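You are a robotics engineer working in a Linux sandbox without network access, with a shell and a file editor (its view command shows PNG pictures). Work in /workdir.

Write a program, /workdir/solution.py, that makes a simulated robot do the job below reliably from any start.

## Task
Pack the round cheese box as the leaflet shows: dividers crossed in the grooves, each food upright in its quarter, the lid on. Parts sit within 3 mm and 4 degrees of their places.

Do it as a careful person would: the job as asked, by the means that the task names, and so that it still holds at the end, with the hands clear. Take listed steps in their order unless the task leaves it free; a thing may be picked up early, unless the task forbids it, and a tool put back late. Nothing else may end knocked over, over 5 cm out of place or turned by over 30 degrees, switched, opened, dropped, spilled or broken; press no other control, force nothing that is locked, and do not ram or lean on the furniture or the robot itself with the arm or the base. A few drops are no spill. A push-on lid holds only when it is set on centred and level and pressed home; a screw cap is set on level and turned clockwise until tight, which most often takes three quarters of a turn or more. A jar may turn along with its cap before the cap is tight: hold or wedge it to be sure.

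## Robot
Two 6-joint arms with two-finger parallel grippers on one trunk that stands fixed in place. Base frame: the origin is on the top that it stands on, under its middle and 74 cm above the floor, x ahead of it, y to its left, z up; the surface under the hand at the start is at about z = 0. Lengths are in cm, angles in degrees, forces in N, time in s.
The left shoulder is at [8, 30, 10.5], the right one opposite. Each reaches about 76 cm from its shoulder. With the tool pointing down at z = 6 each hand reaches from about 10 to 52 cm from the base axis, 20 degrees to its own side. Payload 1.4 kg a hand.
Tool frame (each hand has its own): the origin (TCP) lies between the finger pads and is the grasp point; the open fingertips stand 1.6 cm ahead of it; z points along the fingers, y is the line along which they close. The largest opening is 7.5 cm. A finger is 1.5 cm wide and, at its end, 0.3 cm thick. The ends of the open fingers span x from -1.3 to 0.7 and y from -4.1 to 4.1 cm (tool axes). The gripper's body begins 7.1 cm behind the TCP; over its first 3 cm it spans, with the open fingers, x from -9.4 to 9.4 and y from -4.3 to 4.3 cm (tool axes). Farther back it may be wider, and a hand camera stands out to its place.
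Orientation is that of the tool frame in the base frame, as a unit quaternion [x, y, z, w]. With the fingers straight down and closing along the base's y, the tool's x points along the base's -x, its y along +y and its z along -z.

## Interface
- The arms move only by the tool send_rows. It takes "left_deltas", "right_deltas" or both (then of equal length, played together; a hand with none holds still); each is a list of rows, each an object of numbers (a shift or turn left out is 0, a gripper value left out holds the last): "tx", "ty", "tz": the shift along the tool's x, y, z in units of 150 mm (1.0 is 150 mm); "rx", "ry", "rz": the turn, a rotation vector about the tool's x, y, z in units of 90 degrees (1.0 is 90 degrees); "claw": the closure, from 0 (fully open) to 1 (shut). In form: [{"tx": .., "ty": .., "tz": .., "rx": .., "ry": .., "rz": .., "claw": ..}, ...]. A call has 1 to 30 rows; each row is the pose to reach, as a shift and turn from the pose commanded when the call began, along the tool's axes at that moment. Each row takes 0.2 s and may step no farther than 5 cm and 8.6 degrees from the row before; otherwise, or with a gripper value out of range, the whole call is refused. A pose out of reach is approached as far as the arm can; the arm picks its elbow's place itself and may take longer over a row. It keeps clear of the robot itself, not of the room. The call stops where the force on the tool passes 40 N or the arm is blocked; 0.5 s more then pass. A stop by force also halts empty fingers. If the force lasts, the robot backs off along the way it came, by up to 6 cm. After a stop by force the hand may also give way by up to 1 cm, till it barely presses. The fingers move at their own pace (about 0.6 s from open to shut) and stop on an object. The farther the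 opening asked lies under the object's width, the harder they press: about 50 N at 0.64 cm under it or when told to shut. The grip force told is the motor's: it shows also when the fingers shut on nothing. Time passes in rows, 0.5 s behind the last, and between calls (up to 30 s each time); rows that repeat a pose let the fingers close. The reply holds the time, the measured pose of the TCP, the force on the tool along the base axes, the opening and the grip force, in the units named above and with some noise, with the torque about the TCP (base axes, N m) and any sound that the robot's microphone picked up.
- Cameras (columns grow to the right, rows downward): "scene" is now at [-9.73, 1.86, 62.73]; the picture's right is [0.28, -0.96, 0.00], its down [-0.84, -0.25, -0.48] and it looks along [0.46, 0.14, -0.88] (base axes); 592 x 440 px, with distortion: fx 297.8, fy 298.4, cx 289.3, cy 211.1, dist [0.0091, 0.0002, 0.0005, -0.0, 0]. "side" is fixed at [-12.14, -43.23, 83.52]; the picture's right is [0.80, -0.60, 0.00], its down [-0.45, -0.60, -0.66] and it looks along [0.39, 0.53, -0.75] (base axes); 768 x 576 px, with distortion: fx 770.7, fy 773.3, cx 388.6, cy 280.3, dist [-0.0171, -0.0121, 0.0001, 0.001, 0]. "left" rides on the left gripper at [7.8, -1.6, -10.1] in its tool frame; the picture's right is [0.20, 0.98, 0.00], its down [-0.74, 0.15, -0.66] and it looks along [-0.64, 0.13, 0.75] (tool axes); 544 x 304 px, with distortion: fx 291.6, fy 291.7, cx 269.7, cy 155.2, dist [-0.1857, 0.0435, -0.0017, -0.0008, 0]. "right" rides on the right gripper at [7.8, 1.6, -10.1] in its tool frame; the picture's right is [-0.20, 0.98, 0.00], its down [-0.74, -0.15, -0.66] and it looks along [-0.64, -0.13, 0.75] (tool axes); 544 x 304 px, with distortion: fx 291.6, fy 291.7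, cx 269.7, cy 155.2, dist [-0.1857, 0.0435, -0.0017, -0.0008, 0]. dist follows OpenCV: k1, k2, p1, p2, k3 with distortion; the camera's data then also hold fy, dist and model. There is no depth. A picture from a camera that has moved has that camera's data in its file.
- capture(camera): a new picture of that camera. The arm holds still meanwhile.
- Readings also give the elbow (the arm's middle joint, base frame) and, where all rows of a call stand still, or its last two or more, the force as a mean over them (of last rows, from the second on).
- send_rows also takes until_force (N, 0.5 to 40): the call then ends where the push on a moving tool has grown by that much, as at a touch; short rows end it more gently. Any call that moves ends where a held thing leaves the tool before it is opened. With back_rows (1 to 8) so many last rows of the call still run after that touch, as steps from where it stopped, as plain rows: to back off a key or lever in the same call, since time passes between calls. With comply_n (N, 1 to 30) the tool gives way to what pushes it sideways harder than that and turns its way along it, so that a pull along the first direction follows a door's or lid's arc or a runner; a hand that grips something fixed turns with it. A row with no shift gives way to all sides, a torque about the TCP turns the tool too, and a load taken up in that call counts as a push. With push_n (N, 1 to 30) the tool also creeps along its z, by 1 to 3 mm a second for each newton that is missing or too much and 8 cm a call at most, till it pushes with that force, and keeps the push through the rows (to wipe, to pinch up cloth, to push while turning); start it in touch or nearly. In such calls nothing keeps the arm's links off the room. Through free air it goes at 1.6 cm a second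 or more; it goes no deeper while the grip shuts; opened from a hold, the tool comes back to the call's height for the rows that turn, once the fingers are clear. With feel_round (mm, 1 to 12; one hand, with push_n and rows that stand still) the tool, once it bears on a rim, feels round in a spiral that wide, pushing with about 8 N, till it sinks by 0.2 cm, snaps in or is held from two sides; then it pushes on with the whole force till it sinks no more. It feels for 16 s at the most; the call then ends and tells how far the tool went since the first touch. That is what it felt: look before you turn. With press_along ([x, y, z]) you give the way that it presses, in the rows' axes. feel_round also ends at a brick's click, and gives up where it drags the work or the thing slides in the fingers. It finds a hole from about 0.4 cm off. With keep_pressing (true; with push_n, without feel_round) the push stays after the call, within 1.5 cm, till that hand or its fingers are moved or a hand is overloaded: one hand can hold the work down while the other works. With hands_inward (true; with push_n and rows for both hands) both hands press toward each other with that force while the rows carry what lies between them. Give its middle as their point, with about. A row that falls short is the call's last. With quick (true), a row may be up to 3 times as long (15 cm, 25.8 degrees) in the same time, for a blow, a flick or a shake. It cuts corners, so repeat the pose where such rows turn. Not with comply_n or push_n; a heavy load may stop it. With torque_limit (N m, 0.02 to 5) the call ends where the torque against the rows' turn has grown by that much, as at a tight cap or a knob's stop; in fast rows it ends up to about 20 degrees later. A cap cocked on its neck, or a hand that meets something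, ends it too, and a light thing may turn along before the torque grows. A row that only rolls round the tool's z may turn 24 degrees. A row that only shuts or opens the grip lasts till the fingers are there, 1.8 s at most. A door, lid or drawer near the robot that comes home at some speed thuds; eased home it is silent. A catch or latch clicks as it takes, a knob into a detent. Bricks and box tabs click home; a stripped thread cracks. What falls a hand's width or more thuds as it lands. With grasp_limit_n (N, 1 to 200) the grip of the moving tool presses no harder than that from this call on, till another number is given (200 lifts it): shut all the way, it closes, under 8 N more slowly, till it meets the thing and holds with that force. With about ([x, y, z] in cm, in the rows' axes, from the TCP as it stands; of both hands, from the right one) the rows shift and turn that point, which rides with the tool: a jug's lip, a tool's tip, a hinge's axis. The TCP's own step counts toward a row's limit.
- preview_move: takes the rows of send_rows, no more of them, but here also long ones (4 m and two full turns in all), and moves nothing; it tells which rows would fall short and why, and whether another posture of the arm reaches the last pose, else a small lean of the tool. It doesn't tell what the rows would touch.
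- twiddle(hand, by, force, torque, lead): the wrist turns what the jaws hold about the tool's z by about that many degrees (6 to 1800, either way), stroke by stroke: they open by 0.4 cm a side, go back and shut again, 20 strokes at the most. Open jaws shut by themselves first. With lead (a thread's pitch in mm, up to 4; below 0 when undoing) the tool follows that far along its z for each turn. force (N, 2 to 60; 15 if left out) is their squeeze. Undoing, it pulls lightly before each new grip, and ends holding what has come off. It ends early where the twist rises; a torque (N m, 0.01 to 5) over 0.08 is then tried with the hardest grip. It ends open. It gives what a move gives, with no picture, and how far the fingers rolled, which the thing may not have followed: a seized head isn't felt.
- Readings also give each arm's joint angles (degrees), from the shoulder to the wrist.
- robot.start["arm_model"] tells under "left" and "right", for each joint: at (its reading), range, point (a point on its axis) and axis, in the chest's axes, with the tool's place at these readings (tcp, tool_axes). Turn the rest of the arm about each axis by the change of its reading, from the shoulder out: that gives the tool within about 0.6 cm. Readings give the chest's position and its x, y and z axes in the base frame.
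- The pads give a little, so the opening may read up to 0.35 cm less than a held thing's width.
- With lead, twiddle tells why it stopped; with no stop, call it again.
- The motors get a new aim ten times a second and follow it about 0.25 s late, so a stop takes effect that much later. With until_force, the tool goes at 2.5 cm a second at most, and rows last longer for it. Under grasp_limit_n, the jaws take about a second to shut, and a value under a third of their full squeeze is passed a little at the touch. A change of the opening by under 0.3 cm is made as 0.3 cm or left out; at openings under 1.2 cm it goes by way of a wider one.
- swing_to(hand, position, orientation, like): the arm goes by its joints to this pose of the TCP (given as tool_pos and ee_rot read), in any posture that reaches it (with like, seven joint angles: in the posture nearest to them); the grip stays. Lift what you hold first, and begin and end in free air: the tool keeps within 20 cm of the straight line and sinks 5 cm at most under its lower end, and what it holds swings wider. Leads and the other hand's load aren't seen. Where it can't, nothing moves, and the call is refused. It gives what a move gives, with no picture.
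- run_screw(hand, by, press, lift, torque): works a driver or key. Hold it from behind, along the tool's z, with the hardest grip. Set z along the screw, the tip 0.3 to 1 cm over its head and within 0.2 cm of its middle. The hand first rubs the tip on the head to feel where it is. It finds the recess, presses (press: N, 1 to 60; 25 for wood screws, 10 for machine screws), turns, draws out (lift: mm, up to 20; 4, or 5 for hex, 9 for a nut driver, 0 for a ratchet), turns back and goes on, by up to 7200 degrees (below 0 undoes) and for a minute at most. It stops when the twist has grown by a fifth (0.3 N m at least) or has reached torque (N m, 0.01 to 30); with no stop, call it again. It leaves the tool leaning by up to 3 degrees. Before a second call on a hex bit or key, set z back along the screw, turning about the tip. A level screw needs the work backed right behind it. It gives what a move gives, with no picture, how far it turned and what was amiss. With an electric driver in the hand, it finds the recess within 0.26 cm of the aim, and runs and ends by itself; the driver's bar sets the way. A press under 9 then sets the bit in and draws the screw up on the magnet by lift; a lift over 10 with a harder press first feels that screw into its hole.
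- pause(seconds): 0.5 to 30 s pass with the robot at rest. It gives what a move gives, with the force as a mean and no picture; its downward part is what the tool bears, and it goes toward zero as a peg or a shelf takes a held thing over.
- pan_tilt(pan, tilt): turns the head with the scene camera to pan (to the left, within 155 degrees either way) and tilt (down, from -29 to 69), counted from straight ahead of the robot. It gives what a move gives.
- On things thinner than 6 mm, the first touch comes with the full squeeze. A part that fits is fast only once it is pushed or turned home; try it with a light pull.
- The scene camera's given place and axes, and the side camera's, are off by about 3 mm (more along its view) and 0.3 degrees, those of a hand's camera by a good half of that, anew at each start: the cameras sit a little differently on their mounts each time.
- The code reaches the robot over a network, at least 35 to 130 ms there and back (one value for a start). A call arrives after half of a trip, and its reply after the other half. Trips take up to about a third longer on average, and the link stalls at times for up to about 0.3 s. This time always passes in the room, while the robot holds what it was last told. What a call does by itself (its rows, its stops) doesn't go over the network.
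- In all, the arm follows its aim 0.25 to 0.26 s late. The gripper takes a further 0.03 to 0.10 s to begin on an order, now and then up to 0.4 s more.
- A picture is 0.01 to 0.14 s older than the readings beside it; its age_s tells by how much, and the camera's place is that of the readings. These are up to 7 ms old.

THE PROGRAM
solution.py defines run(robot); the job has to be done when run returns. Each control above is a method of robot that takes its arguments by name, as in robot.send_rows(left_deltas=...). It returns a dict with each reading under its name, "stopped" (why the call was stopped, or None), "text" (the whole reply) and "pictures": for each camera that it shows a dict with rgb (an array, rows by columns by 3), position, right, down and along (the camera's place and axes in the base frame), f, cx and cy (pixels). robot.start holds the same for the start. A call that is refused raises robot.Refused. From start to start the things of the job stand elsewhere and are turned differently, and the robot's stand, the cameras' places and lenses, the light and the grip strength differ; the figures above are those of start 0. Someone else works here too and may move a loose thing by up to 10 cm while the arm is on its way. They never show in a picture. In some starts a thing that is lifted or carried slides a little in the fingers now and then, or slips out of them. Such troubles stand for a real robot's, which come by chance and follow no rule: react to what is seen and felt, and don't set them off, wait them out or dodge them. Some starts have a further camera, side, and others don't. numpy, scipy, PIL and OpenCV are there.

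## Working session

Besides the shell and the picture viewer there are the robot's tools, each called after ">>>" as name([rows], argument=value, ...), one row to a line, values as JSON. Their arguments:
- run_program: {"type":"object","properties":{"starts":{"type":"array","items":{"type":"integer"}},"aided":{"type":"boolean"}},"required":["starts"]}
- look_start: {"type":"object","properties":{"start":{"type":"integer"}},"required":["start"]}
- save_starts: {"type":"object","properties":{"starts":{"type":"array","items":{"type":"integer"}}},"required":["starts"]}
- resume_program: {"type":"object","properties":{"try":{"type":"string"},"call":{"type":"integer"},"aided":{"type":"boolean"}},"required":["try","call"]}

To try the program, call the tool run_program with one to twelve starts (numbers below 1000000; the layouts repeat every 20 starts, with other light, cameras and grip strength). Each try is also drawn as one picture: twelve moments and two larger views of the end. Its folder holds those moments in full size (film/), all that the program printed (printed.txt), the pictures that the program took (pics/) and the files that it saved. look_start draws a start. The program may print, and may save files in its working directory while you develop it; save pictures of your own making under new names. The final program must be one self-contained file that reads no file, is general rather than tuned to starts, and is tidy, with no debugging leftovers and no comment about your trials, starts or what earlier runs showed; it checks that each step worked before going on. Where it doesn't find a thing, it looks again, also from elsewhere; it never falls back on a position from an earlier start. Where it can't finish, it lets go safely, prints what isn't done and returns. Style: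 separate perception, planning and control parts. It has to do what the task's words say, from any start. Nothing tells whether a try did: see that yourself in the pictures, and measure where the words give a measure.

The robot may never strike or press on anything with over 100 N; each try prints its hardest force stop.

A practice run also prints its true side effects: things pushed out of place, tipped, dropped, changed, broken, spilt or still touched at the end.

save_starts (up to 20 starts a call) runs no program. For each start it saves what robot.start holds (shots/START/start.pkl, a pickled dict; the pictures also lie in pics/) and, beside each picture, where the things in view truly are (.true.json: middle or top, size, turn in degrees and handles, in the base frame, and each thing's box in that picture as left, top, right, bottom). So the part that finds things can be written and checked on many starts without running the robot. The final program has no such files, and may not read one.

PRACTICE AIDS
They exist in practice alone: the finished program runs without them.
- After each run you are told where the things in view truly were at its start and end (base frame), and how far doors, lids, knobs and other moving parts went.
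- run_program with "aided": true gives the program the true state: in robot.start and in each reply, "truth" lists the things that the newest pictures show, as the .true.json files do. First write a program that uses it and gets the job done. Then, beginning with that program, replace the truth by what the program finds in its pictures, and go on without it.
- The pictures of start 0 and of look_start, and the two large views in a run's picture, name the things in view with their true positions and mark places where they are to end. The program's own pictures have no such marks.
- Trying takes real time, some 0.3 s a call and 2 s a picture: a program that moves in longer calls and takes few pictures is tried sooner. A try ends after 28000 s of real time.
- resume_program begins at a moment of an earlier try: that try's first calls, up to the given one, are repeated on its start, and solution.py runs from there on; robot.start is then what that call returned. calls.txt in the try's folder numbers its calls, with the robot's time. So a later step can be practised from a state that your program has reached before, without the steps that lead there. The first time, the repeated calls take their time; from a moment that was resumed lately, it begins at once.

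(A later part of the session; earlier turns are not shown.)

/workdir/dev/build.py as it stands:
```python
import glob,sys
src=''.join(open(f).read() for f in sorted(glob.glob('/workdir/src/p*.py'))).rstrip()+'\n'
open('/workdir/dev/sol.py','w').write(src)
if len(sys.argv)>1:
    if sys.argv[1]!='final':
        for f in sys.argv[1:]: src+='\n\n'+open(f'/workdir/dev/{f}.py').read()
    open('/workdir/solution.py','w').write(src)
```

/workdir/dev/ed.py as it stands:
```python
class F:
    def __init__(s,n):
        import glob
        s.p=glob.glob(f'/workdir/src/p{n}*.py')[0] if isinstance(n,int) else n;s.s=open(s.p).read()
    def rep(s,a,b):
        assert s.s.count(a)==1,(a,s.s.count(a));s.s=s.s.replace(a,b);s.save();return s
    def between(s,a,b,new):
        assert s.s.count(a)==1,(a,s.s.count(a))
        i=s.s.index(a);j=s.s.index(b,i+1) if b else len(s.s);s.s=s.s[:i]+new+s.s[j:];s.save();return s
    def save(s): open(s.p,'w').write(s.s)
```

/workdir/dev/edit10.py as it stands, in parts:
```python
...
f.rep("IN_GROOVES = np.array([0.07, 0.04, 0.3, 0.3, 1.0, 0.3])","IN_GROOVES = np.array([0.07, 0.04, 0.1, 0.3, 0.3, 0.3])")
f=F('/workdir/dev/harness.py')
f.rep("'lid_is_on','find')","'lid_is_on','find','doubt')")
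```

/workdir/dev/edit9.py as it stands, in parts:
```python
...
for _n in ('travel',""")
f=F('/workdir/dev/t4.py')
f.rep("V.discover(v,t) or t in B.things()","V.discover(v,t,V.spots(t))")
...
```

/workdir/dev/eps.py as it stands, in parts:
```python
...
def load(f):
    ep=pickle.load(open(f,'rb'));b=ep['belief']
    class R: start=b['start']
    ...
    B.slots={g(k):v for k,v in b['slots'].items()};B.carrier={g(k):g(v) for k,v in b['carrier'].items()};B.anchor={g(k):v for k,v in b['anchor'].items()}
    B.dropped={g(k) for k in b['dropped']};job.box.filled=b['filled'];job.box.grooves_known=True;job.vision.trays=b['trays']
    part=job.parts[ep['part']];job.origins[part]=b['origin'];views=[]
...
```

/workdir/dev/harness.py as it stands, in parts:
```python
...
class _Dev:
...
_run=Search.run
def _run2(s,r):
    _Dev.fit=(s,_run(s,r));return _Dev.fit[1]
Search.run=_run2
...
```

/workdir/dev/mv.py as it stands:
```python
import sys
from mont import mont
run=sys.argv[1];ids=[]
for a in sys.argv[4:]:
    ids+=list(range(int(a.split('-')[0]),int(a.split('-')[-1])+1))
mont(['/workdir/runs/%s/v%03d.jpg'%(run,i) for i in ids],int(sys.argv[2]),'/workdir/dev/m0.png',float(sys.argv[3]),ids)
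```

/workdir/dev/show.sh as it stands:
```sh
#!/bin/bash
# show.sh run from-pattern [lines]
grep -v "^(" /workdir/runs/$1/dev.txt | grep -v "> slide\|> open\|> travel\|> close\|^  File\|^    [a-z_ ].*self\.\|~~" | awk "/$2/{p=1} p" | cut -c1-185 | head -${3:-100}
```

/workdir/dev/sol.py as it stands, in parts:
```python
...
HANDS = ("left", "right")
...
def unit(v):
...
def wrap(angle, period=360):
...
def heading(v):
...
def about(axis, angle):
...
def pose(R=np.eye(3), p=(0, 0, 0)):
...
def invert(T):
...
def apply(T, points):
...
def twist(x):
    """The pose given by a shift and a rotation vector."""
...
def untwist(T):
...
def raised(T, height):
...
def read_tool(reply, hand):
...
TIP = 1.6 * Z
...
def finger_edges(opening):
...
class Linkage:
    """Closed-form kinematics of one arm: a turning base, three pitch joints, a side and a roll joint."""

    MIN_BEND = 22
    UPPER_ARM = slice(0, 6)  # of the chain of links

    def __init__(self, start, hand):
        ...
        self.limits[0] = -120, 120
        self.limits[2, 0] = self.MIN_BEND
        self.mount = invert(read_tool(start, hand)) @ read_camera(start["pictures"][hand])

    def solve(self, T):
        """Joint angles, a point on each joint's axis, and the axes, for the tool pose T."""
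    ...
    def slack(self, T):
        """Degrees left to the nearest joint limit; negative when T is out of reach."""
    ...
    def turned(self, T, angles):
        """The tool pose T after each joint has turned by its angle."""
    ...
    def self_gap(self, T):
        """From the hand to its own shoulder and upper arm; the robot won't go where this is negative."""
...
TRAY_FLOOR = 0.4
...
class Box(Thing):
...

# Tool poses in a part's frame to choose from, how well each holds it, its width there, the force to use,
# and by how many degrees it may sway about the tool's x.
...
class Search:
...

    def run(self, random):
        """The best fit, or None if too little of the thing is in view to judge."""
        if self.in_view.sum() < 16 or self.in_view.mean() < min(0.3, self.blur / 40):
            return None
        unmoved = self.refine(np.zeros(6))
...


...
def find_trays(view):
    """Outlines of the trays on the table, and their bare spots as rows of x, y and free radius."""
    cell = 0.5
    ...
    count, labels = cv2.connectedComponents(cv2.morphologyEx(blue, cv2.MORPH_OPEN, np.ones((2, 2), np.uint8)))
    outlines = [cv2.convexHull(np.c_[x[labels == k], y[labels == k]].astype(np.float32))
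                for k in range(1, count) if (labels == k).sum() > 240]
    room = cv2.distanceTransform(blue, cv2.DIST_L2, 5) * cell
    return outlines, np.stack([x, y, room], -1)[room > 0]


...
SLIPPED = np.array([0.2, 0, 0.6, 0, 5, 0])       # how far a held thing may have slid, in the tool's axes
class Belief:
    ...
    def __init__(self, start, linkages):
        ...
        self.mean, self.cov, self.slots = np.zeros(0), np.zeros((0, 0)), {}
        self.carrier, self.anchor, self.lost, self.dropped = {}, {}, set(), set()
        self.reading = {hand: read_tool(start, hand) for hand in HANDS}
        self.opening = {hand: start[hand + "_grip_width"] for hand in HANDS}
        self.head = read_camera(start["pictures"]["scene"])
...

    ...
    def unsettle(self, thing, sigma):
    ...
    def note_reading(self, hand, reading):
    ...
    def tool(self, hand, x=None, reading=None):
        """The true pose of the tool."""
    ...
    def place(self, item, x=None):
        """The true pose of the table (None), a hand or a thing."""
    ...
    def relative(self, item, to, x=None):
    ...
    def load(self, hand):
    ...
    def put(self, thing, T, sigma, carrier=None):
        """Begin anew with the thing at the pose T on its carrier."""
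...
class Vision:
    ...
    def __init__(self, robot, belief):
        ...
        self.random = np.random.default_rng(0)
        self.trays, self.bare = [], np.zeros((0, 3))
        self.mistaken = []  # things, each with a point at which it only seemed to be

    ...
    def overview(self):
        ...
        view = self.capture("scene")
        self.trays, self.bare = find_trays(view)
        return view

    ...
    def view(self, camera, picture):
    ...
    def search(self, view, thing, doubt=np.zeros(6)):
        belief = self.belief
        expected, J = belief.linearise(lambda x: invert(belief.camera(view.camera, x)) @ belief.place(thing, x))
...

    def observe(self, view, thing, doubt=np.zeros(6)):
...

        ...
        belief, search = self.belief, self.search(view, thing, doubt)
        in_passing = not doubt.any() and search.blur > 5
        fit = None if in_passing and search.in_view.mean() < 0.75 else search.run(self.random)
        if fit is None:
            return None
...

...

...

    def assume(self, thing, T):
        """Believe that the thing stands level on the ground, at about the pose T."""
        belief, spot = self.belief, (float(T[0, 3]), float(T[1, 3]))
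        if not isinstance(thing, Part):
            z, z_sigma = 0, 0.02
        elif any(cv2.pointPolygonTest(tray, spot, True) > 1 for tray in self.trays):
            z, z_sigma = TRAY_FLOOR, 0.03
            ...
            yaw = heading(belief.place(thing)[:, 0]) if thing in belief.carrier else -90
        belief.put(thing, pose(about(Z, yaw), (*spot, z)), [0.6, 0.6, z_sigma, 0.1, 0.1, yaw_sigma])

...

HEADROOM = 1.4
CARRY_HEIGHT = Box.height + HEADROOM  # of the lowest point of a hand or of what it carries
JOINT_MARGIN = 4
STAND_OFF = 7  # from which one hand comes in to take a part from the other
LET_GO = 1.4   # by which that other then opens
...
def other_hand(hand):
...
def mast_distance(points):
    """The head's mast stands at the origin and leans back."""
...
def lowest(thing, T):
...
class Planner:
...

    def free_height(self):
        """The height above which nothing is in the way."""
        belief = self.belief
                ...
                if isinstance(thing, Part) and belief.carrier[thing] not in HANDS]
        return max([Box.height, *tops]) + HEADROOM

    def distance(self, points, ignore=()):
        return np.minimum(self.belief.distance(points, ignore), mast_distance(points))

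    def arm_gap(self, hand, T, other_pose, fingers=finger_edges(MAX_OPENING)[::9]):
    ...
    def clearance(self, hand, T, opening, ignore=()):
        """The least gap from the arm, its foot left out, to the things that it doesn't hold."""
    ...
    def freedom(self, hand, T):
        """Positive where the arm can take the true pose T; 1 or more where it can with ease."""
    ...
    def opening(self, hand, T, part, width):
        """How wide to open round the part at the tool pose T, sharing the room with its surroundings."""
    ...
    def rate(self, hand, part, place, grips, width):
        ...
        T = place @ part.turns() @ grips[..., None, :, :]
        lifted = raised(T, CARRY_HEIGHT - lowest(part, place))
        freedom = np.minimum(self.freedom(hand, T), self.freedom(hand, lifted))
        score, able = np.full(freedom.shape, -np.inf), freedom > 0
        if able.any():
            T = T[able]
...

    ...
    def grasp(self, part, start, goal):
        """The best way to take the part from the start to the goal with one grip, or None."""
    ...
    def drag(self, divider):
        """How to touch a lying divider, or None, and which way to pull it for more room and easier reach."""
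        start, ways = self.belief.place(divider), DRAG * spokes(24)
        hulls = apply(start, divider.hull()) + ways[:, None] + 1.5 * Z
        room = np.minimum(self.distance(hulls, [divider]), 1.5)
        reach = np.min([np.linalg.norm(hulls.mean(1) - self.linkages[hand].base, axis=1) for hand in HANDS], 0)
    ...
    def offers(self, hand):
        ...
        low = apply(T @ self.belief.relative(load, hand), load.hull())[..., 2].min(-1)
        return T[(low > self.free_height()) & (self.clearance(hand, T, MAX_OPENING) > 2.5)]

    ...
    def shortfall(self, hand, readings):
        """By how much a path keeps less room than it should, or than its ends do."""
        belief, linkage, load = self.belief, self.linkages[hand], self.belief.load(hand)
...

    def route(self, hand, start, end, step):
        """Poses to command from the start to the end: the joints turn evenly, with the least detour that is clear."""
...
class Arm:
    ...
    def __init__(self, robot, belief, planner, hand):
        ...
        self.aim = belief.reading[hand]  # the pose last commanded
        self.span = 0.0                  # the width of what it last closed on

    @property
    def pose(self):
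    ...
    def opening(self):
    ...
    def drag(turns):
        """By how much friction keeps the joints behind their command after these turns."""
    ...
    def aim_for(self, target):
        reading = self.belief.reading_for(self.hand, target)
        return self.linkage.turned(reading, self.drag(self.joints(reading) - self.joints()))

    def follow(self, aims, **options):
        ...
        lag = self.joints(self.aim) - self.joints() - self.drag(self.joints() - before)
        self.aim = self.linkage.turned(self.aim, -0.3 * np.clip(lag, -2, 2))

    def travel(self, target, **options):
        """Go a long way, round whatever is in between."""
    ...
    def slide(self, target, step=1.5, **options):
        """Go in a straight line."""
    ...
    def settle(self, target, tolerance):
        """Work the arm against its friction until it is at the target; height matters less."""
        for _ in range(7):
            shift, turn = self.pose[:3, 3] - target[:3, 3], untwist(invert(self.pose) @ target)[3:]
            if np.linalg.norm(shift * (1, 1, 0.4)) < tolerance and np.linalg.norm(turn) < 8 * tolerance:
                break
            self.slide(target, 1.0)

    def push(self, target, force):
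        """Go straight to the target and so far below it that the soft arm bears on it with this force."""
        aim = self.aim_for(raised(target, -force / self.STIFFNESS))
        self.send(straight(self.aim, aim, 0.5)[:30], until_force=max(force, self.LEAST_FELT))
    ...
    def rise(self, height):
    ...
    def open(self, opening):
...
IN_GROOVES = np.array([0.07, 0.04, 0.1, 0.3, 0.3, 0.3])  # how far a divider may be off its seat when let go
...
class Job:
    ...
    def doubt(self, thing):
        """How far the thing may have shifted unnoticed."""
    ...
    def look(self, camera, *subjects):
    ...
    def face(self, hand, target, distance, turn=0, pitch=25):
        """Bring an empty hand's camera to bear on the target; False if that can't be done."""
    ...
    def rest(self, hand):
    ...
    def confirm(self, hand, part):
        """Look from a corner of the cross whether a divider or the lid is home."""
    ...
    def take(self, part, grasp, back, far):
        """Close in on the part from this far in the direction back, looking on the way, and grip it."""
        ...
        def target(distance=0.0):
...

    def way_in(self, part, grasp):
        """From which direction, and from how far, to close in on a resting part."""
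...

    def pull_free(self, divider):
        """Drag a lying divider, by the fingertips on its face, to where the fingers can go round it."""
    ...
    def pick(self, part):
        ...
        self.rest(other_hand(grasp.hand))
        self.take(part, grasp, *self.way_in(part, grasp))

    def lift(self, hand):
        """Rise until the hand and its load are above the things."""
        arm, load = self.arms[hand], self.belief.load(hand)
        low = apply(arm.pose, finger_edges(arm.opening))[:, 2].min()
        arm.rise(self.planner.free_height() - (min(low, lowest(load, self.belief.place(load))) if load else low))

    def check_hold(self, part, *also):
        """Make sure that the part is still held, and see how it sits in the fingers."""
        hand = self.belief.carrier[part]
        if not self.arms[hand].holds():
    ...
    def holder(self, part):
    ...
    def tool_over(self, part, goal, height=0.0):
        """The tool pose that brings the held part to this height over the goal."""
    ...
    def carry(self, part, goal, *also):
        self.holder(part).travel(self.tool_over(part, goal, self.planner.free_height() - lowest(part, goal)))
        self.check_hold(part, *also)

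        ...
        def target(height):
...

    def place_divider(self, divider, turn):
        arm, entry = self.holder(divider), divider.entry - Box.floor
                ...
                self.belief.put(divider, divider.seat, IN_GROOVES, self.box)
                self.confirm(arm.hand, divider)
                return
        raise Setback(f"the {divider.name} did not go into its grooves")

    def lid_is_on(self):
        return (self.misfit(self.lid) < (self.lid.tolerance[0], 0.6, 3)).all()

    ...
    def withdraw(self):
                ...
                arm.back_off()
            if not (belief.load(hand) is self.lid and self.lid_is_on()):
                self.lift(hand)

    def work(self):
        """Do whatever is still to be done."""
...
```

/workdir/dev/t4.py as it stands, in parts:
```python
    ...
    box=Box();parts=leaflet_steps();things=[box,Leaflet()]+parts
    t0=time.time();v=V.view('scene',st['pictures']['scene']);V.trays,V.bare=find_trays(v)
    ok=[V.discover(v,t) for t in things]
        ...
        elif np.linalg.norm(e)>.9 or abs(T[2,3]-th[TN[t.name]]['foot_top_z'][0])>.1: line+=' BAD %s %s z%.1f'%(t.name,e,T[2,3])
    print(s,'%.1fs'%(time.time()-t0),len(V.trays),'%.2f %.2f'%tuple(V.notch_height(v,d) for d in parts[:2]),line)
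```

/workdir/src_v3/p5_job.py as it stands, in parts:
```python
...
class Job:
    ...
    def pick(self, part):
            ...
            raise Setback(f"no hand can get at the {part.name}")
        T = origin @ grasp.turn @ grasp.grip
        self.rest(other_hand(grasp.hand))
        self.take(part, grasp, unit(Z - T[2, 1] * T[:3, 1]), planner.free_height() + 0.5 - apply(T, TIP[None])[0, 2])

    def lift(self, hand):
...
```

View /workdir/dev/m0.png

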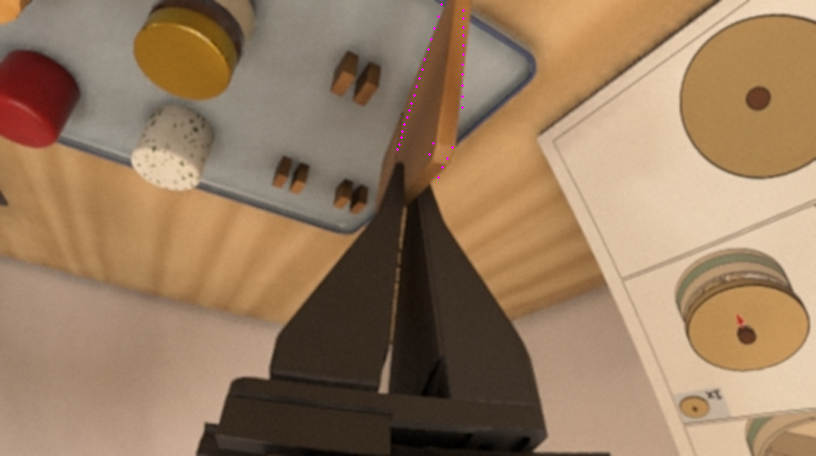

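```bash
cd /workdir/dev; for s in 104 109 110 102; do grep -A6 "confirm .* A" ../runs/017_start$s/dev.txt | grep "PIC\|obs A" | cut -c1-150; done; grep -h "PACKED [AB]" ../runs/01[245]*/dev.txt | awk '{print $2,$4}' | sort | awk '{a[$1]=a[$1]" "$2} END{for(k in a)print k,a[k]}'
```

```text
    PIC 32 left #94
      obs A ok n69 q0.91 c0.75 off [0.05 0.11 -0.25] [2.2 0.0 0.1] est [0.01 -0.02 2.52] tilt0.4 yaw0.1 err [0.11 -0.01 -0.18] tilt0
    PIC 18 right #53
      obs A ok n69 q0.93 c0.71 off [-0.03 0.14 -0.20] [2.3 0.0 -0.1] est [-0.00 -0.01 2.56] tilt0.4 yaw-0.1 err [0.00 -0.01 -0.14] tilt0
    PIC 28 left #77
      obs A ok n69 q0.87 c0.71 off [0.02 0.12 -0.21] [2.0 0.3 0.1] est [0.01 -0.01 2.54] tilt0.3 yaw0.0 err [0.01 -0.01 -0.16] tilt0
    PIC 18 right #57
      obs A ok n69 q0.88 c0.53 off [-0.04 0.02 0.00] [0.3 1.2 -0.1] est [0.02 0.00 2.70] tilt0.5 yaw-0.3 err [0.01 -0.10 0.00] tilt0
A  -0.00 -0.01 -0.01 -0.01 -0.01 -0.01 -0.01 -0.01 -0.01 -0.01 -0.01 -0.02 -0.06 -0.11 -0.12 -0.14 0.01 0.02 0.05
B  -0.00 -0.00 -0.01 -0.01 -0.01 -0.01 -0.01 -0.06 0.00 0.00 0.00 0.01 0.02 0.02 0.03 0.04 0.04
```

```bash
cd /workdir/dev; python - <<'EOF'
import cv2,numpy as np
a=cv2.imread('/workdir/runs/017_start104/v032.jpg');b=cv2.imread('/workdir/runs/017_start109/v018.jpg')
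cv2.imwrite('m0.png',np.vstack([cv2.resize(x[20:330,180:700],None,fx=2,fy=2,interpolation=cv2.INTER_CUBIC) for x in (a,b)]))
EOF
```

```text
(no output)
```

View /workdir/dev/m0.png

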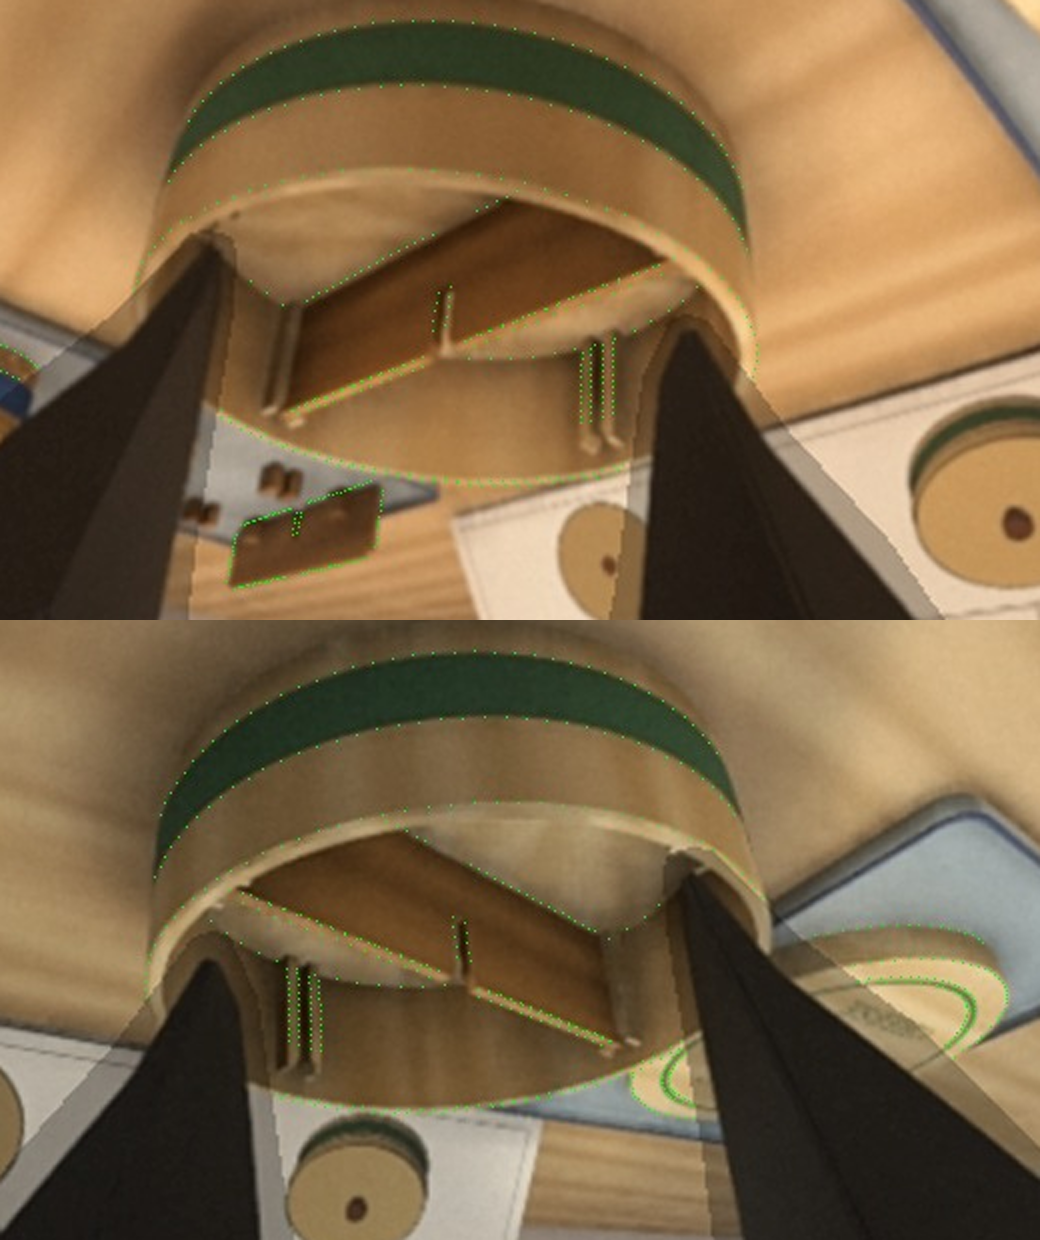

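```bash
cd /workdir/dev; ./show.sh 017_start113 "take B right .-1.96" 60 | cut -c1-170 | head -24; python - <<'EOF'
import pickle,numpy as np
st=pickle.load(open('/workdir/shots/0/start.pkl','rb'))
from sol import *
print(Linkage(st,'left').limits.round(), Linkage(st,'left').wrist, Linkage(st,'left').lengths)
EOF
```

```text
   > take B right [-1.96 0.97 2.06]y19.8 p-2.7 r-97.5  7.363520835414353
     #152 t333 r 9 rows  0.0 rd [42.60 -11.59 6.64]y74.6 p14.7 r10.9 F [-4 -1 0] w 7.5 0.0  
    PIC 49 right #153
      obs B ok n83 q0.89 c0.89 off [0.08 -0.13 0.19] [-0.0 1.0 0.1] est [31.07 17.39 0.55] tilt101.3 yaw163.4 err [1.38 9.05 -6.86] tilt179
     #154 t336 r 7 rows  0.2533333333333333 rd [42.24 -11.42 1.93]y74.8 p15.8 r10.2 F [5 2 4] w 5.54 0.2  
    PIC 50 right #155
      obs B ok n99 q0.80 c0.89 off [0.41 -0.13 -0.15] [0.1 0.6 0.1] est [30.65 17.37 0.51] tilt101.3 yaw163.9 err [0.96 9.02 -6.90] tilt179
    > settle [42.48 -10.29 3.52]y78.5 p19.6 r3.5 0.15000000000000002
      #156 t337 r 2 rows   rd [42.22 -11.40 1.91]y75.3 p15.9 r9.8 F [2 -1 2] w 5.56 0.1  
      #157 t338 r 2 rows   rd [42.20 -11.30 1.88]y75.5 p15.9 r9.5 F [-1 -1 -0] w 5.56 0.1  
      #158 t339 r 2 rows   rd [42.54 -10.98 2.08]y75.7 p17.2 r8.9 F [7 3 -1] w 5.56 0.1  
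      #159 t340 r 2 rows   rd [42.52 -10.92 2.54]y75.8 p17.5 r8.5 F [1 -1 1] w 5.56 0.0  
      #160 t341 r 2 rows   rd [42.44 -10.90 2.83]y76.0 p17.5 r8.0 F [2 0 0] w 5.56 0.0  
      #161 t342 r 2 rows   rd [42.45 -10.91 2.95]y76.0 p17.5 r8.0 F [0 -1 -2] w 5.56 0.1  
      #162 t343 r 2 rows   rd [42.41 -10.98 3.11]y76.0 p17.4 r8.1 F [0 0 0] w 5.56 0.2  
      settled [-0.14 -0.01 -0.38] [-0.6 0.5 0.1]
     #163 t345 r 6 rows   rd [42.52 -10.77 1.79]y76.3 p18.0 r7.3 F [1 -0 3] w 5.56 0.1  
    > settle [42.35 -10.27 1.47]y78.5 p19.6 r3.5 0.13
      #164 t346 r 2 rows   rd [42.57 -10.86 1.78]y76.2 p18.0 r7.3 F [0 0 3] w 5.58 0.4  
      #165 t347 r 2 rows   rd [42.54 -10.81 1.77]y76.2 p18.1 r7.2 F [3 1 4] w 5.56 0.1  
      #166 t348 r 2 rows   rd [42.55 -10.86 1.77]y76.2 p18.3 r6.9 F [2 -0 5] w 5.58 0.2  
      #167 t349 r 2 rows   rd [42.55 -10.87 1.77]y76.3 p18.3 r6.9 F [-1 -0 4] w 5.58 0.3  
      #168 t350 r 2 rows   rd [42.55 -10.88 1.77]y76.3 p18.3 r6.9 F [2 -0 5] w 5.56 0.2  
      #169 t351 r 2 rows   rd [42.56 -10.88 1.77]y76.1 p18.3 r7.1 F [-2 -0 5] w 5.58 0.5  
[[-120.  120.]
 [ -88.  118.]
 [  22.  161.]
 [ -74.  102.]
 [ -88.   88.]
 [-119.  117.]] [-4.40310003e+00 -7.33329613e-03 -1.66305302e+01] [26.39846586 25.23255437  7.3995478 ]
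```

```bash
cd /workdir/dev; cat > u3.py <<'EOF'
import pickle,sys,numpy as np
from sol import *
np.set_printoptions(precision=2,suppress=True,linewidth=200)
for run in sys.argv[1:]:
    log=pickle.load(open(f'/workdir/runs/{run}/log.pkl','rb'));st=log[0][2]
    for h in HANDS:
        L=Linkage(st,h);C=read_tool(st,h);prev=L.solve(C)[0];lags=[];pos=[]
        for n,k,o in log[1:]:
            if n!='send_rows' or h+'_deltas' not in k: continue
            if o['stopped'] or 'out of reach' in o['text'] or 'until_force' in k: 
                if o['stopped']: break
            r=k[h+'_deltas'][-1];C=C@twist(np.array([r[a] for a in ('tx','ty','tz','rx','ry','rz')])*(15,15,15,90,90,90))
            q=L.solve(read_tool(o,h))[0]
            if 'until_force' not in k: lags.append(L.solve(C)[0]-q-.25*np.tanh((q-prev)/.4));pos.append(C[:3,3]-read_tool(o,h)[:3,3])
            prev=q
        a=np.array(lags);print(run,h,len(a),'mean',a.mean(0),'sd',a.std(0),'p95',np.percentile(abs(a),95,0),'pos',np.mean(pos,0),np.std(pos,0))
EOF
python u3.py 012_start40 012_start47 012_start53 015_start62 015_start66
```

```text
012_start40 left 90 mean [ 0.01 -0.11  0.03 -0.09 -0.05 -0.  ] sd [0.2  0.24 0.33 0.28 0.24 0.21] p95 [0.42 0.5  0.65 0.58 0.48 0.45] pos [ 0.01 -0.02  0.01] [0.12 0.11 0.18]
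012_start40 right 34 mean [-0.05 -0.05 -0.11 -0.11  0.15 -0.  ] sd [0.15 0.3  0.37 0.32 0.25 0.2 ] p95 [0.27 0.56 0.79 0.69 0.46 0.39] pos [0.01 0.1  0.07] [0.11 0.11 0.25]
012_start47 left 105 mean [ 0.    0.06  0.05 -0.23 -0.09  0.05] sd [0.17 0.28 0.33 0.4  0.2  0.2 ] p95 [0.34 0.6  0.78 1.07 0.45 0.39] pos [ 0.04 -0.04 -0.08] [0.09 0.09 0.24]
012_start47 right 8 mean [-0.03  0.07 -0.07  0.13  0.05 -0.02] sd [0.18 0.14 0.22 0.24 0.29 0.25] p95 [0.3  0.23 0.41 0.54 0.45 0.41] pos [-0.03 -0.   -0.  ] [0.15 0.11 0.2 ]
012_start53 left 97 mean [ 0.01  0.07 -0.15  0.03 -0.03 -0.  ] sd [0.18 0.2  0.24 0.25 0.17 0.19] p95 [0.31 0.38 0.53 0.47 0.31 0.38] pos [ 0.02 -0.02 -0.01] [0.09 0.1  0.17]
012_start53 right 53 mean [-0.01  0.02 -0.13 -0.11  0.    0.13] sd [0.18 0.23 0.38 0.39 0.28 0.19] p95 [0.32 0.41 0.73 0.89 0.47 0.41] pos [0.03 0.09 0.07] [0.13 0.13 0.18]
015_start62 left 9 mean [-0.08  0.17 -0.12  0.08 -0.02  0.02] sd [0.23 0.18 0.22 0.26 0.2  0.28] p95 [0.39 0.45 0.47 0.4  0.34 0.47] pos [-0.    0.05 -0.03] [0.1  0.13 0.06]
015_start62 right 53 mean [-0.02 -0.02  0.18  0.01 -0.03 -0.05] sd [0.16 0.37 0.49 0.37 0.31 0.17] p95 [0.31 0.73 1.12 0.73 0.67 0.4 ] pos [-0.04 -0.07 -0.12] [0.09 0.12 0.41]
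015_start66 left 74 mean [-0.    0.01 -0.04 -0.04 -0.06  0.05] sd [0.13 0.27 0.34 0.47 0.24 0.19] p95 [0.24 0.48 0.6  0.94 0.5  0.36] pos [-0.01 -0.01  0.01] [0.11 0.1  0.27]
015_start66 right 109 mean [ 0.02  0.04 -0.1  -0.08  0.07 -0.  ] sd [0.15 0.22 0.28 0.3  0.24 0.16] p95 [0.32 0.4  0.55 0.62 0.48 0.31] pos [0.01 0.07 0.02] [0.09 0.11 0.23]
```

```bash
cd /workdir/dev; ./show.sh 017_start113 "#169 t351" 12 | cut -c1-170; python mv.py 017_start113 3 0.6 48-50
```

```text
      #169 t351 r 2 rows   rd [42.56 -10.88 1.77]y76.1 p18.3 r7.1 F [-2 -0 5] w 5.58 0.5  
      #170 t352 r 2 rows   rd [42.55 -10.89 1.76]y76.1 p18.3 r7.1 F [0 0 6] w 5.56 0.1  
      settled [0.12 0.04 0.35] [0.4 -0.3 -0.1]
     #171 t355 r 7 rows {'grasp_limit_n': 12} 1.0 rd [42.10 -10.79 1.76]y75.5 p18.3 r8.5 F [1 -0 7] w 4.27 8.3  
     #172 t355 r 1 rows   rd [42.10 -10.79 1.76]y75.5 p18.3 r8.5 F [1 1 6] w 4.27 8.3  
   #173 t358 r 9 rows   rd [41.77 -10.82 4.80]y75.3 p17.4 r9.8 F [-7 -3 -2] w 1.55 0.2 stopped in row 5 (right hand): the held thing left the tool; the commanded pose is 
   SETBACK the right hand was stopped: stopped in row 5 (right hand): the held thing left the tool; the commanded pose is now the measured one
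> work
 > withdraw
   #174 t360 r 6 rows   rd [41.70 -11.03 8.67]y75.2 p17.2 r10.1 F [-1 0 -2] w 0.0 39.3  
 > survey
   #175 t365 r 22 rows   rd [30.49 -29.82 28.60]y-2.0 p46.6 r1.7 F [0 2 -2] w 0.0 39.7  
```

View /workdir/dev/m0.png

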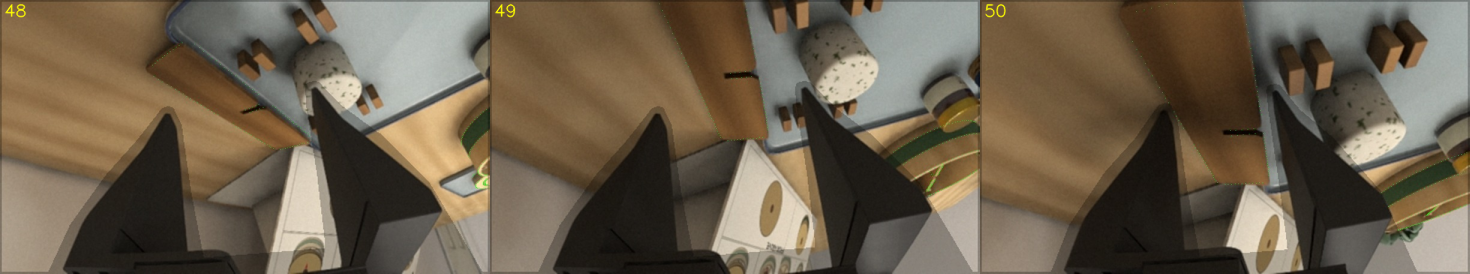

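```bash
cd /workdir/dev; cat > e.py <<'EOF'
from ed import F
f=F(1)
f.rep('''        self.limits[2, 0] = self.MIN_BEND
''','''        self.limits[2, 0] = self.MIN_BEND
        self.limits[4] = -self.MAX_SIDE, self.MAX_SIDE
''')
f.rep('''    MIN_BEND = 22
''','''    MIN_BEND, MAX_SIDE = 22, 68  # these keep it away from its singular postures
''')
f.rep('''# Tool poses in a part's frame to choose from''','''class Tray:
    """A flat rectangle with a rim, round these points of the table."""

    rim_height = 1.2

    def __init__(self, points):
        centre, size, yaw = cv2.minAreaRect(points.astype(np.float32))
        self.frame, self.half = invert(pose(about(Z, yaw), (*centre, 0))), np.array(size) / 2

    def inset(self, points):
        """How far within its outline the points are."""
        return (self.half - np.abs(apply(self.frame, points)[..., :2])).min(-1)

    def distance(self, points):
        """From its rim."""
        return np.maximum(np.abs(self.inset(points)) - 0.5, points[..., 2] - self.rim_height)


# Tool poses in a part's frame to choose from''')
f=F(2)
f.rep('''    def run(self, random):
        """The best fit, or None if too little of the thing is in view to judge."""
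        if self.in_view.sum() < 16 or self.in_view.mean() < min(0.3, self.blur / 40):
''','''    def run(self, random, least_share=0.3):
        """The best fit, or None if too little of the thing is in view to judge."""
        if self.in_view.sum() < 16 or self.in_view.mean() < least_share:
''')
f.rep('''        in_passing = not doubt.any() and search.blur > 5
        fit = None if in_passing and search.in_view.mean() < 0.75 else search.run(self.random)
''','''        if belief.carrier[thing] in HANDS:
            fit = search.run(self.random, 0)
        else:
            in_passing = not doubt.any() and search.blur > 5
            fit = search.run(self.random, 0.75 if in_passing else min(0.3, search.blur / 40))
''')
f.rep('"""Outlines of the trays on the table,','"""The trays on the table,')
f.rep('''    outlines = [cv2.convexHull(np.c_[x[labels == k], y[labels == k]].astype(np.float32))
                for k in range(1, count) if (labels == k).sum() > 240]
''','''    trays = [Tray(np.c_[x[labels == k], y[labels == k]]) for k in range(1, count) if (labels == k).sum() > 240]
''').rep("return outlines, np.stack","return trays, np.stack")
f.rep('''        self.carrier, self.anchor, self.lost, self.dropped = {}, {}, set(), set()
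''','''        self.carrier, self.anchor, self.lost, self.dropped = {}, {}, set(), set()
        self.trays = []
''')
f.rep("self.trays, self.bare = [], np.zeros((0, 3))","self.bare = np.zeros((0, 3))")
f.rep("self.trays, self.bare = find_trays(view)","self.belief.trays, self.bare = find_trays(view)")
f.rep("belief, spot = self.belief, (float(T[0, 3]), float(T[1, 3]))","belief = self.belief")
f.rep("any(cv2.pointPolygonTest(tray, spot, True) > 1 for tray in self.trays)","any(tray.inset(T[None, :3, 3])[0] > 1 for tray in belief.trays)")
f.rep("(*spot, z)), [0.6","(*T[:2, 3], z)), [0.6")
f=F(3)
f.between('HEADROOM = 1.4','STAND_OFF','''HEADROOM = 1.4     # of a hand over the things
SAG = 1.4          # by which what it carries may slide down
JOINT_MARGIN = 4
STEEPEST_GRIP = 55  # from the vertical
''')
f.rep('''    def free_height(self):
        """The height above which nothing is in the way."""''','''    def free_height(self, laden=False):
        """The height above which nothing is in the way."""''')
f.rep("return max([Box.height, *tops]) + HEADROOM","return max([Box.height, *tops]) + HEADROOM + SAG * laden")
f.rep('''        return np.minimum(self.belief.distance(points, ignore), mast_distance(points))
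''','''        return np.minimum.reduce([self.belief.distance(points, ignore), mast_distance(points),
                                  *(tray.distance(points) for tray in self.belief.trays)])
''')
f.rep('''        lifted = raised(T, CARRY_HEIGHT - lowest(part, place))
''','''        lifted = raised(T, Box.height + HEADROOM + SAG - lowest(part, place))
''')
f.rep('''        score, able = np.full(freedom.shape, -np.inf), freedom > 0
''','''        score = np.full(freedom.shape, -np.inf)
        able = (freedom > 0) & (-T[..., 2, 2] > np.cos(np.radians(STEEPEST_GRIP)))
''')
f.rep("return T[(low > self.free_height()) &","return T[(low > self.free_height(laden=True)) &")
f.rep("hulls = apply(start, divider.hull()) + ways[:, None] + 1.5 * Z","hulls = apply(start, divider.hull()) + ways[:, None]\n        hulls[..., 2] = np.maximum(hulls[..., 2], 0.8)")
f.rep("room = np.minimum(self.distance(hulls, [divider]), 1.5)","room = np.minimum(self.distance(hulls, [divider]), 1)")
f.between('''        """By how much a path keeps less room''','    def route(self','''        """By how much a path keeps less room than it should; near its ends, it only has to gain room."""
        belief, linkage, load = self.belief, self.linkages[hand], self.belief.load(hand)
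        T = belief.tool(hand, reading=readings)
        margins = [self.clearance(hand, T, belief.opening[hand]) - 1.2,
                   self.arm_gap(hand, T, belief.tool(other_hand(hand))) - 3,
                   (linkage.slack(readings) - JOINT_MARGIN) / 3, 2 * (linkage.self_gap(readings) - 0.5)]
        if load:
            hull = apply(T @ belief.relative(load, hand), load.hull())
            margins.append(self.distance(hull, [load]).min(-1) - 1.2 - SAG)
        gain = 0.1 * np.r_[0, np.linalg.norm(np.diff(T[:, :3, 3], axis=0), axis=1).cumsum()]
        return sum((np.minimum(np.minimum(m[0] + gain, m[-1] + gain[-1] - gain), 0) - m).max().clip(0) for m in margins)

''')
f=F(4)
f.rep('''        self.span = 0.0                  # the width of what it last closed on
''','''        self.trim = np.zeros(6)          # by how much the joints have trailed their command, beyond friction
        self.span = 0.0                  # the width of what it last closed on
''')
f.rep("return self.linkage.turned(reading, self.drag(","return self.linkage.turned(reading, self.trim + self.drag(")
f.rep("self.aim = self.linkage.turned(self.aim, -0.3 * np.clip(lag, -2, 2))","self.trim = np.clip(0.7 * self.trim + 0.3 * lag, -1.5, 1.5)")
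f.between('''        """Work the arm against its friction''','    def push','''        """Work the arm against its friction until it is at the target; height matters less."""
        trim = self.trim
        for _ in range(7):
            shift, turn = self.pose[:3, 3] - target[:3, 3], untwist(invert(self.pose) @ target)[3:]
            if np.linalg.norm(shift * (1, 1, 0.4)) < tolerance and np.linalg.norm(turn) < 8 * tolerance:
                return
            self.slide(target, 1.0)
        self.trim = trim

''')
f=F(5)
f.between('    def way_in(self','    def pull_free','')
f.rep('''        self.take(part, grasp, *self.way_in(part, grasp))
''','''        T = origin @ grasp.turn @ grasp.grip
        back = unit(Z - T[2, 1] * T[:3, 1])
        self.take(part, grasp, back, (planner.free_height() + 0.5 - apply(T, TIP[None])[0, 2]) / back[2])
''')
f.between('''        arm, load = self.arms[hand], self.belief.load(hand)
        low =''','    def check_hold','''        arm, load = self.arms[hand], self.belief.load(hand)
        low = apply(arm.pose, finger_edges(arm.opening))[:, 2].min()
        if load:
            low = min(low, lowest(load, self.belief.place(load)) - SAG)
        arm.rise(self.planner.free_height() - low)

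''')
f.rep('''        self.holder(part).travel(self.tool_over(part, goal, self.planner.free_height() - lowest(part, goal)))
''','''        height = self.planner.free_height(laden=True) - lowest(part, goal)
        self.holder(part).travel(self.tool_over(part, goal, height))
''')
f.rep('''    def place_divider(self, divider, turn):''','''    def watch(self, divider):
        """Let the other hand see from the side how the divider sits in the fingers."""
        belief, hand = self.belief, other_hand(self.belief.carrier[divider])
        middle = belief.middle(divider)
        broadside = heading(belief.place(divider)[:, 1]) - heading(middle - belief.linkages[hand].base)
        if self.face(hand, middle, 28, wrap(broadside, 180), 35):
            belief.unsettle(divider, SLIPPED)
            self.look(hand, self.box, divider)
            self.rest(hand)

    def place_divider(self, divider, turn):''')
f.rep('''                self.confirm(arm.hand, divider)
                return
''','''                self.confirm(arm.hand, divider)
                self.belief.put(divider, divider.seat, IN_GROOVES, self.box)
                return
            self.lift(arm.hand)
            self.watch(divider)
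''')
f.rep('''            if not (belief.load(hand) is self.lid and self.lid_is_on()):
                self.lift(hand)
''','''            if not (belief.load(hand) is self.lid and self.lid_is_on()):
                with suppress(Setback):
                    self.lift(hand)
''')
F('/workdir/dev/harness.py').rep("def _run2(s,r):\n    _Dev.fit=(s,_run(s,r))","def _run2(s,*a):\n    _Dev.fit=(s,_run(s,*a))")
F('/workdir/dev/t4.py').rep("V.trays,V.bare=","B.trays,V.bare=").rep("len(V.trays)","len(B.trays)")
F('/workdir/dev/eps.py').rep("job.vision.trays=b['trays']","B.trays=[Tray(t[:,0]) for t in b['trays']]")
EOF
python e.py && python build.py && cat > u4.py <<'EOF'
import pickle,glob,numpy as np
from sol import *
np.set_printoptions(precision=1,suppress=True,linewidth=200)
for d in sorted(glob.glob('/workdir/runs/01[27]*'))[::2]:
    log=pickle.load(open(d+'/log.pkl','rb'));st=log[0][2];job=Job(type('R',(),{'start':st}));B=job.belief
    for n,k,o in log[1:]:
        if n=='send_rows':
            for h in HANDS: B.note_reading(h,read_tool(o,h))
        if n=='capture': break
    T,_=find_trays(job.vision.view('scene',o['pictures']['scene']))
    print(d[-9:],[(invert(t.frame)[:2,3],t.half*2,round(heading(invert(t.frame)[:,0]))) for t in T],[(x['centre'][:2],x['size'][:2],x['yaw']) for x in o['truth'] if 'tray' in x['name']])
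EOF
python u4.py | sed 's/array//g'; python t5.py | tail -21 | cut -c1-130
```

```text
2_start40 [(([ 29.5, -11. ]), ([21., 27.]), 90), (([30.2, 43.8]), ([21.5, 27.5]), 90)] [([28.8, -11.6], [22.0, 28.0], -90.0)]
2_start43 [(([ 33.4, -16.5]), ([21.6, 27.7]), 88), (([33.8, 35.9]), ([28. , 21.8]), 2)] [([33.0, -17.0], [22.0, 28.0], -91.0)]
2_start46 [(([34., 35.]), ([27.6, 21.1]), 7), (([ 34.5, -15.8]), ([21.5, 27. ]), 90)] [([33.2, -16.3], [22.0, 28.0], -90.0)]
2_start48 [(([ 33.7, -17.9]), ([21.9, 27.9]), 87), (([34.4, 36.8]), ([21.9, 28.1]), 81)] [([32.8, -17.5], [22.0, 28.0], -92.0)]
2_start50 [(([ 34. , -16.3]), ([21.7, 27.7]), 83), (([35.5, 37.6]), ([21.9, 28. ]), 87)] [([33.1, -16.3], [22.0, 28.0], -97.0)]
2_start53 [(([23.2, -5.4]), ([21.7, 27.5]), 75), (([25.7, 46.9]), ([24.7, 21.2]), 4)] [([22.7, -5.7], [22.0, 28.0], -105.0), ([24.1, 46.4], [22.0, 28.0], -87.0)]
_start102 [(([29.3, 41.1]), ([21.6, 27.8]), 86), (([ 29.5, -12.2]), ([21.5, 27. ]), 90)] [([28.8, -12.6], [22.0, 28.0], -89.0)]
_start108 [(([ 33.4, -17.1]), ([21.6, 27.5]), 88), (([34.2, 37.2]), ([21.6, 27.7]), 81)] [([32.8, -17.5], [22.0, 28.0], -92.0)]
_start110 [(([ 33.5, -15.5]), ([21.5, 27.5]), 83), (([34.7, 37.6]), ([21.4, 27.5]), 87)] [([33.1, -16.3], [22.0, 28.0], -97.0)]
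0 L d1.3 -16 p20 c0.21+0.5 f3.9 |L d1.3 -107 p25 c0.39+0.9 f1.8 |L d1.3 -16 p30 c0.18+0.6 f2.1 |R d1.3 73 p20 c0.39+0.9 f3.1 
1 R d1.3 29 p30 c-0.05+0.5 f4.1 |L d1.3 52 p20 c0.33+0.8 f2.1 |R d1.3 89 p30 c0.05+0.5 f3.8 |R d1.3 52 p25 c0.44+1.1 f4.0 
2 L d1.3 -41 p25 c0.05+0.5 f3.8 |L d1.3 48 p20 c0.33+0.8 f2.6 |R d1.3 85 p30 c0.05+0.5 f2.8 |R d1.3 48 p20 c0.39+0.9 f2.9 
3 L d1.3 3 p35 c0.02+0.5 f3.1 |L d1.3 41 p20 c0.33+0.8 f2.5 |R d1.3 78 p30 c0.05+0.5 f3.8 |R d1.3 41 p20 c0.39+0.9 f3.2 
4 L d1.3 -51 p20 c0.21+0.5 f3.9 |L d1.3 38 p10 c0.35+0.8 f2.5 |R d1.3 75 p30 c0.07+0.5 f2.5 |R d1.3 38 p25 c0.44+1.1 f3.2 
5 L d1.3 -2 p35 c0.02+0.5 f3.4 |L d1.3 35 p20 c0.33+0.8 f2.6 |R d1.3 72 p30 c0.07+0.5 f3.7 |R d1.3 35 p20 c0.39+0.9 f3.1 
6 L d1.3 7 p35 c0.02+0.5 f2.9 |L d1.3 45 p20 c0.33+0.8 f2.3 |R d1.3 82 p30 c0.05+0.5 f4.0 |R d1.3 45 p20 c0.39+0.9 f3.3 
7 L d1.3 -55 p10 c0.21+0.6 f2.8 |L d1.3 33 p10 c0.35+0.8 f2.9 |L d1.3 -55 p20 c0.20+0.6 f2.4 |L d1.3 33 p20 c0.39+0.9 f2.3 
8 L d1.3 -88 p35 c0.02+0.5 f2.8 |L d1.3 53 p20 c0.33+0.8 f2.1 |R d1.3 91 p25 c0.03+0.5 f3.3 |R d1.3 53 p25 c0.44+1.1 f4.0 
9 L d1.3 -1 p35 c0.02+0.5 f3.3 |L d1.3 35 p20 c0.33+0.8 f2.7 |R d1.3 73 p30 c0.05+0.5 f3.3 |R d1.3 35 p20 c0.39+0.9 f3.0 
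10 L d1.3 -75 p30 c0.00+0.5 f3.6 |L d1.3 -113 p25 c0.39+0.9 f1.8 |R d1.3 104 p25 c0.03+0.5 f3.0 |R d1.3 66 p20 c0.39+0.9 f3.3 
11 L d1.3 -48 p20 c0.21+0.5 f3.9 |L d1.3 40 p10 c0.35+0.8 f2.5 |R d1.3 78 p35 c0.01+0.5 f3.1 |R d1.3 40 p25 c0.44+1.1 f3.3 
12 L d1.3 -40 p10 c0.21+0.6 f2.0 |L d1.3 49 p10 c0.35+0.8 f2.6 |L d1.3 -40 p20 c0.20+0.6 f0.5 |L d1.3 49 p20 c0.39+0.9 f1.4 
13 L d1.3 -39 p10 c0.21+0.6 f2.6 |L d1.3 50 p10 c0.35+0.8 f2.3 |R d1.3 88 p35 c0.01+0.5 f2.7 |R d1.3 50 p25 c0.44+1.1 f3.0 
14 L d1.3 -51 p20 c0.21+0.5 f3.9 |L d1.3 38 p10 c0.35+0.8 f2.5 |L d1.3 -51 p25 c0.21+0.6 f0.9 |R d1.3 38 p20 c0.39+0.9 f2.8 
15 L d1.3 -2 p30 c0.00+0.5 f3.8 |L d1.3 35 p20 c0.33+0.8 f2.7 |R d1.3 72 p30 c0.07+0.5 f3.1 |R d1.3 35 p20 c0.39+0.9 f2.9 
16 L d1.3 12 p30 c0.00+0.5 f3.2 |L d1.3 49 p20 c0.33+0.8 f2.2 |R d1.3 87 p30 c0.05+0.5 f3.8 |R d1.3 49 p20 c0.39+0.9 f3.3 
17 L d1.3 9 p35 c0.02+0.5 f2.9 |L d1.3 47 p20 c0.33+0.8 f2.4 |R d1.3 84 p30 c0.05+0.5 f3.7 |R d1.3 47 p20 c0.39+0.9 f3.3 
18 L d1.3 -55 p15 c0.24+0.6 f3.3 |L d1.3 33 p10 c0.35+0.8 f2.7 |L d1.3 -55 p20 c0.20+0.6 f1.2 |L d1.3 33 p20 c0.39+0.9 f2.4 
19 L d1.3 -50 p10 c0.21+0.6 f2.8 |L d1.3 39 p10 c0.35+0.8 f2.8 |L d1.3 -50 p20 c0.20+0.6 f2.3 |L d1.3 39 p20 c0.39+0.9 f1.9 
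7.367793560028076 [np.float64(0.6667928141823628), np.float64(1.6754980754424966)]
```

```bash
cd /workdir/dev; python - <<'EOF'
from ed import F
F(2).rep("np.stack([x, y, 0 * x + TRAY_FLOOR], -1)","np.stack([x, y, 0 * x + Tray.rim_height], -1)")
EOF
python build.py harness
```

```text
(no output)
```

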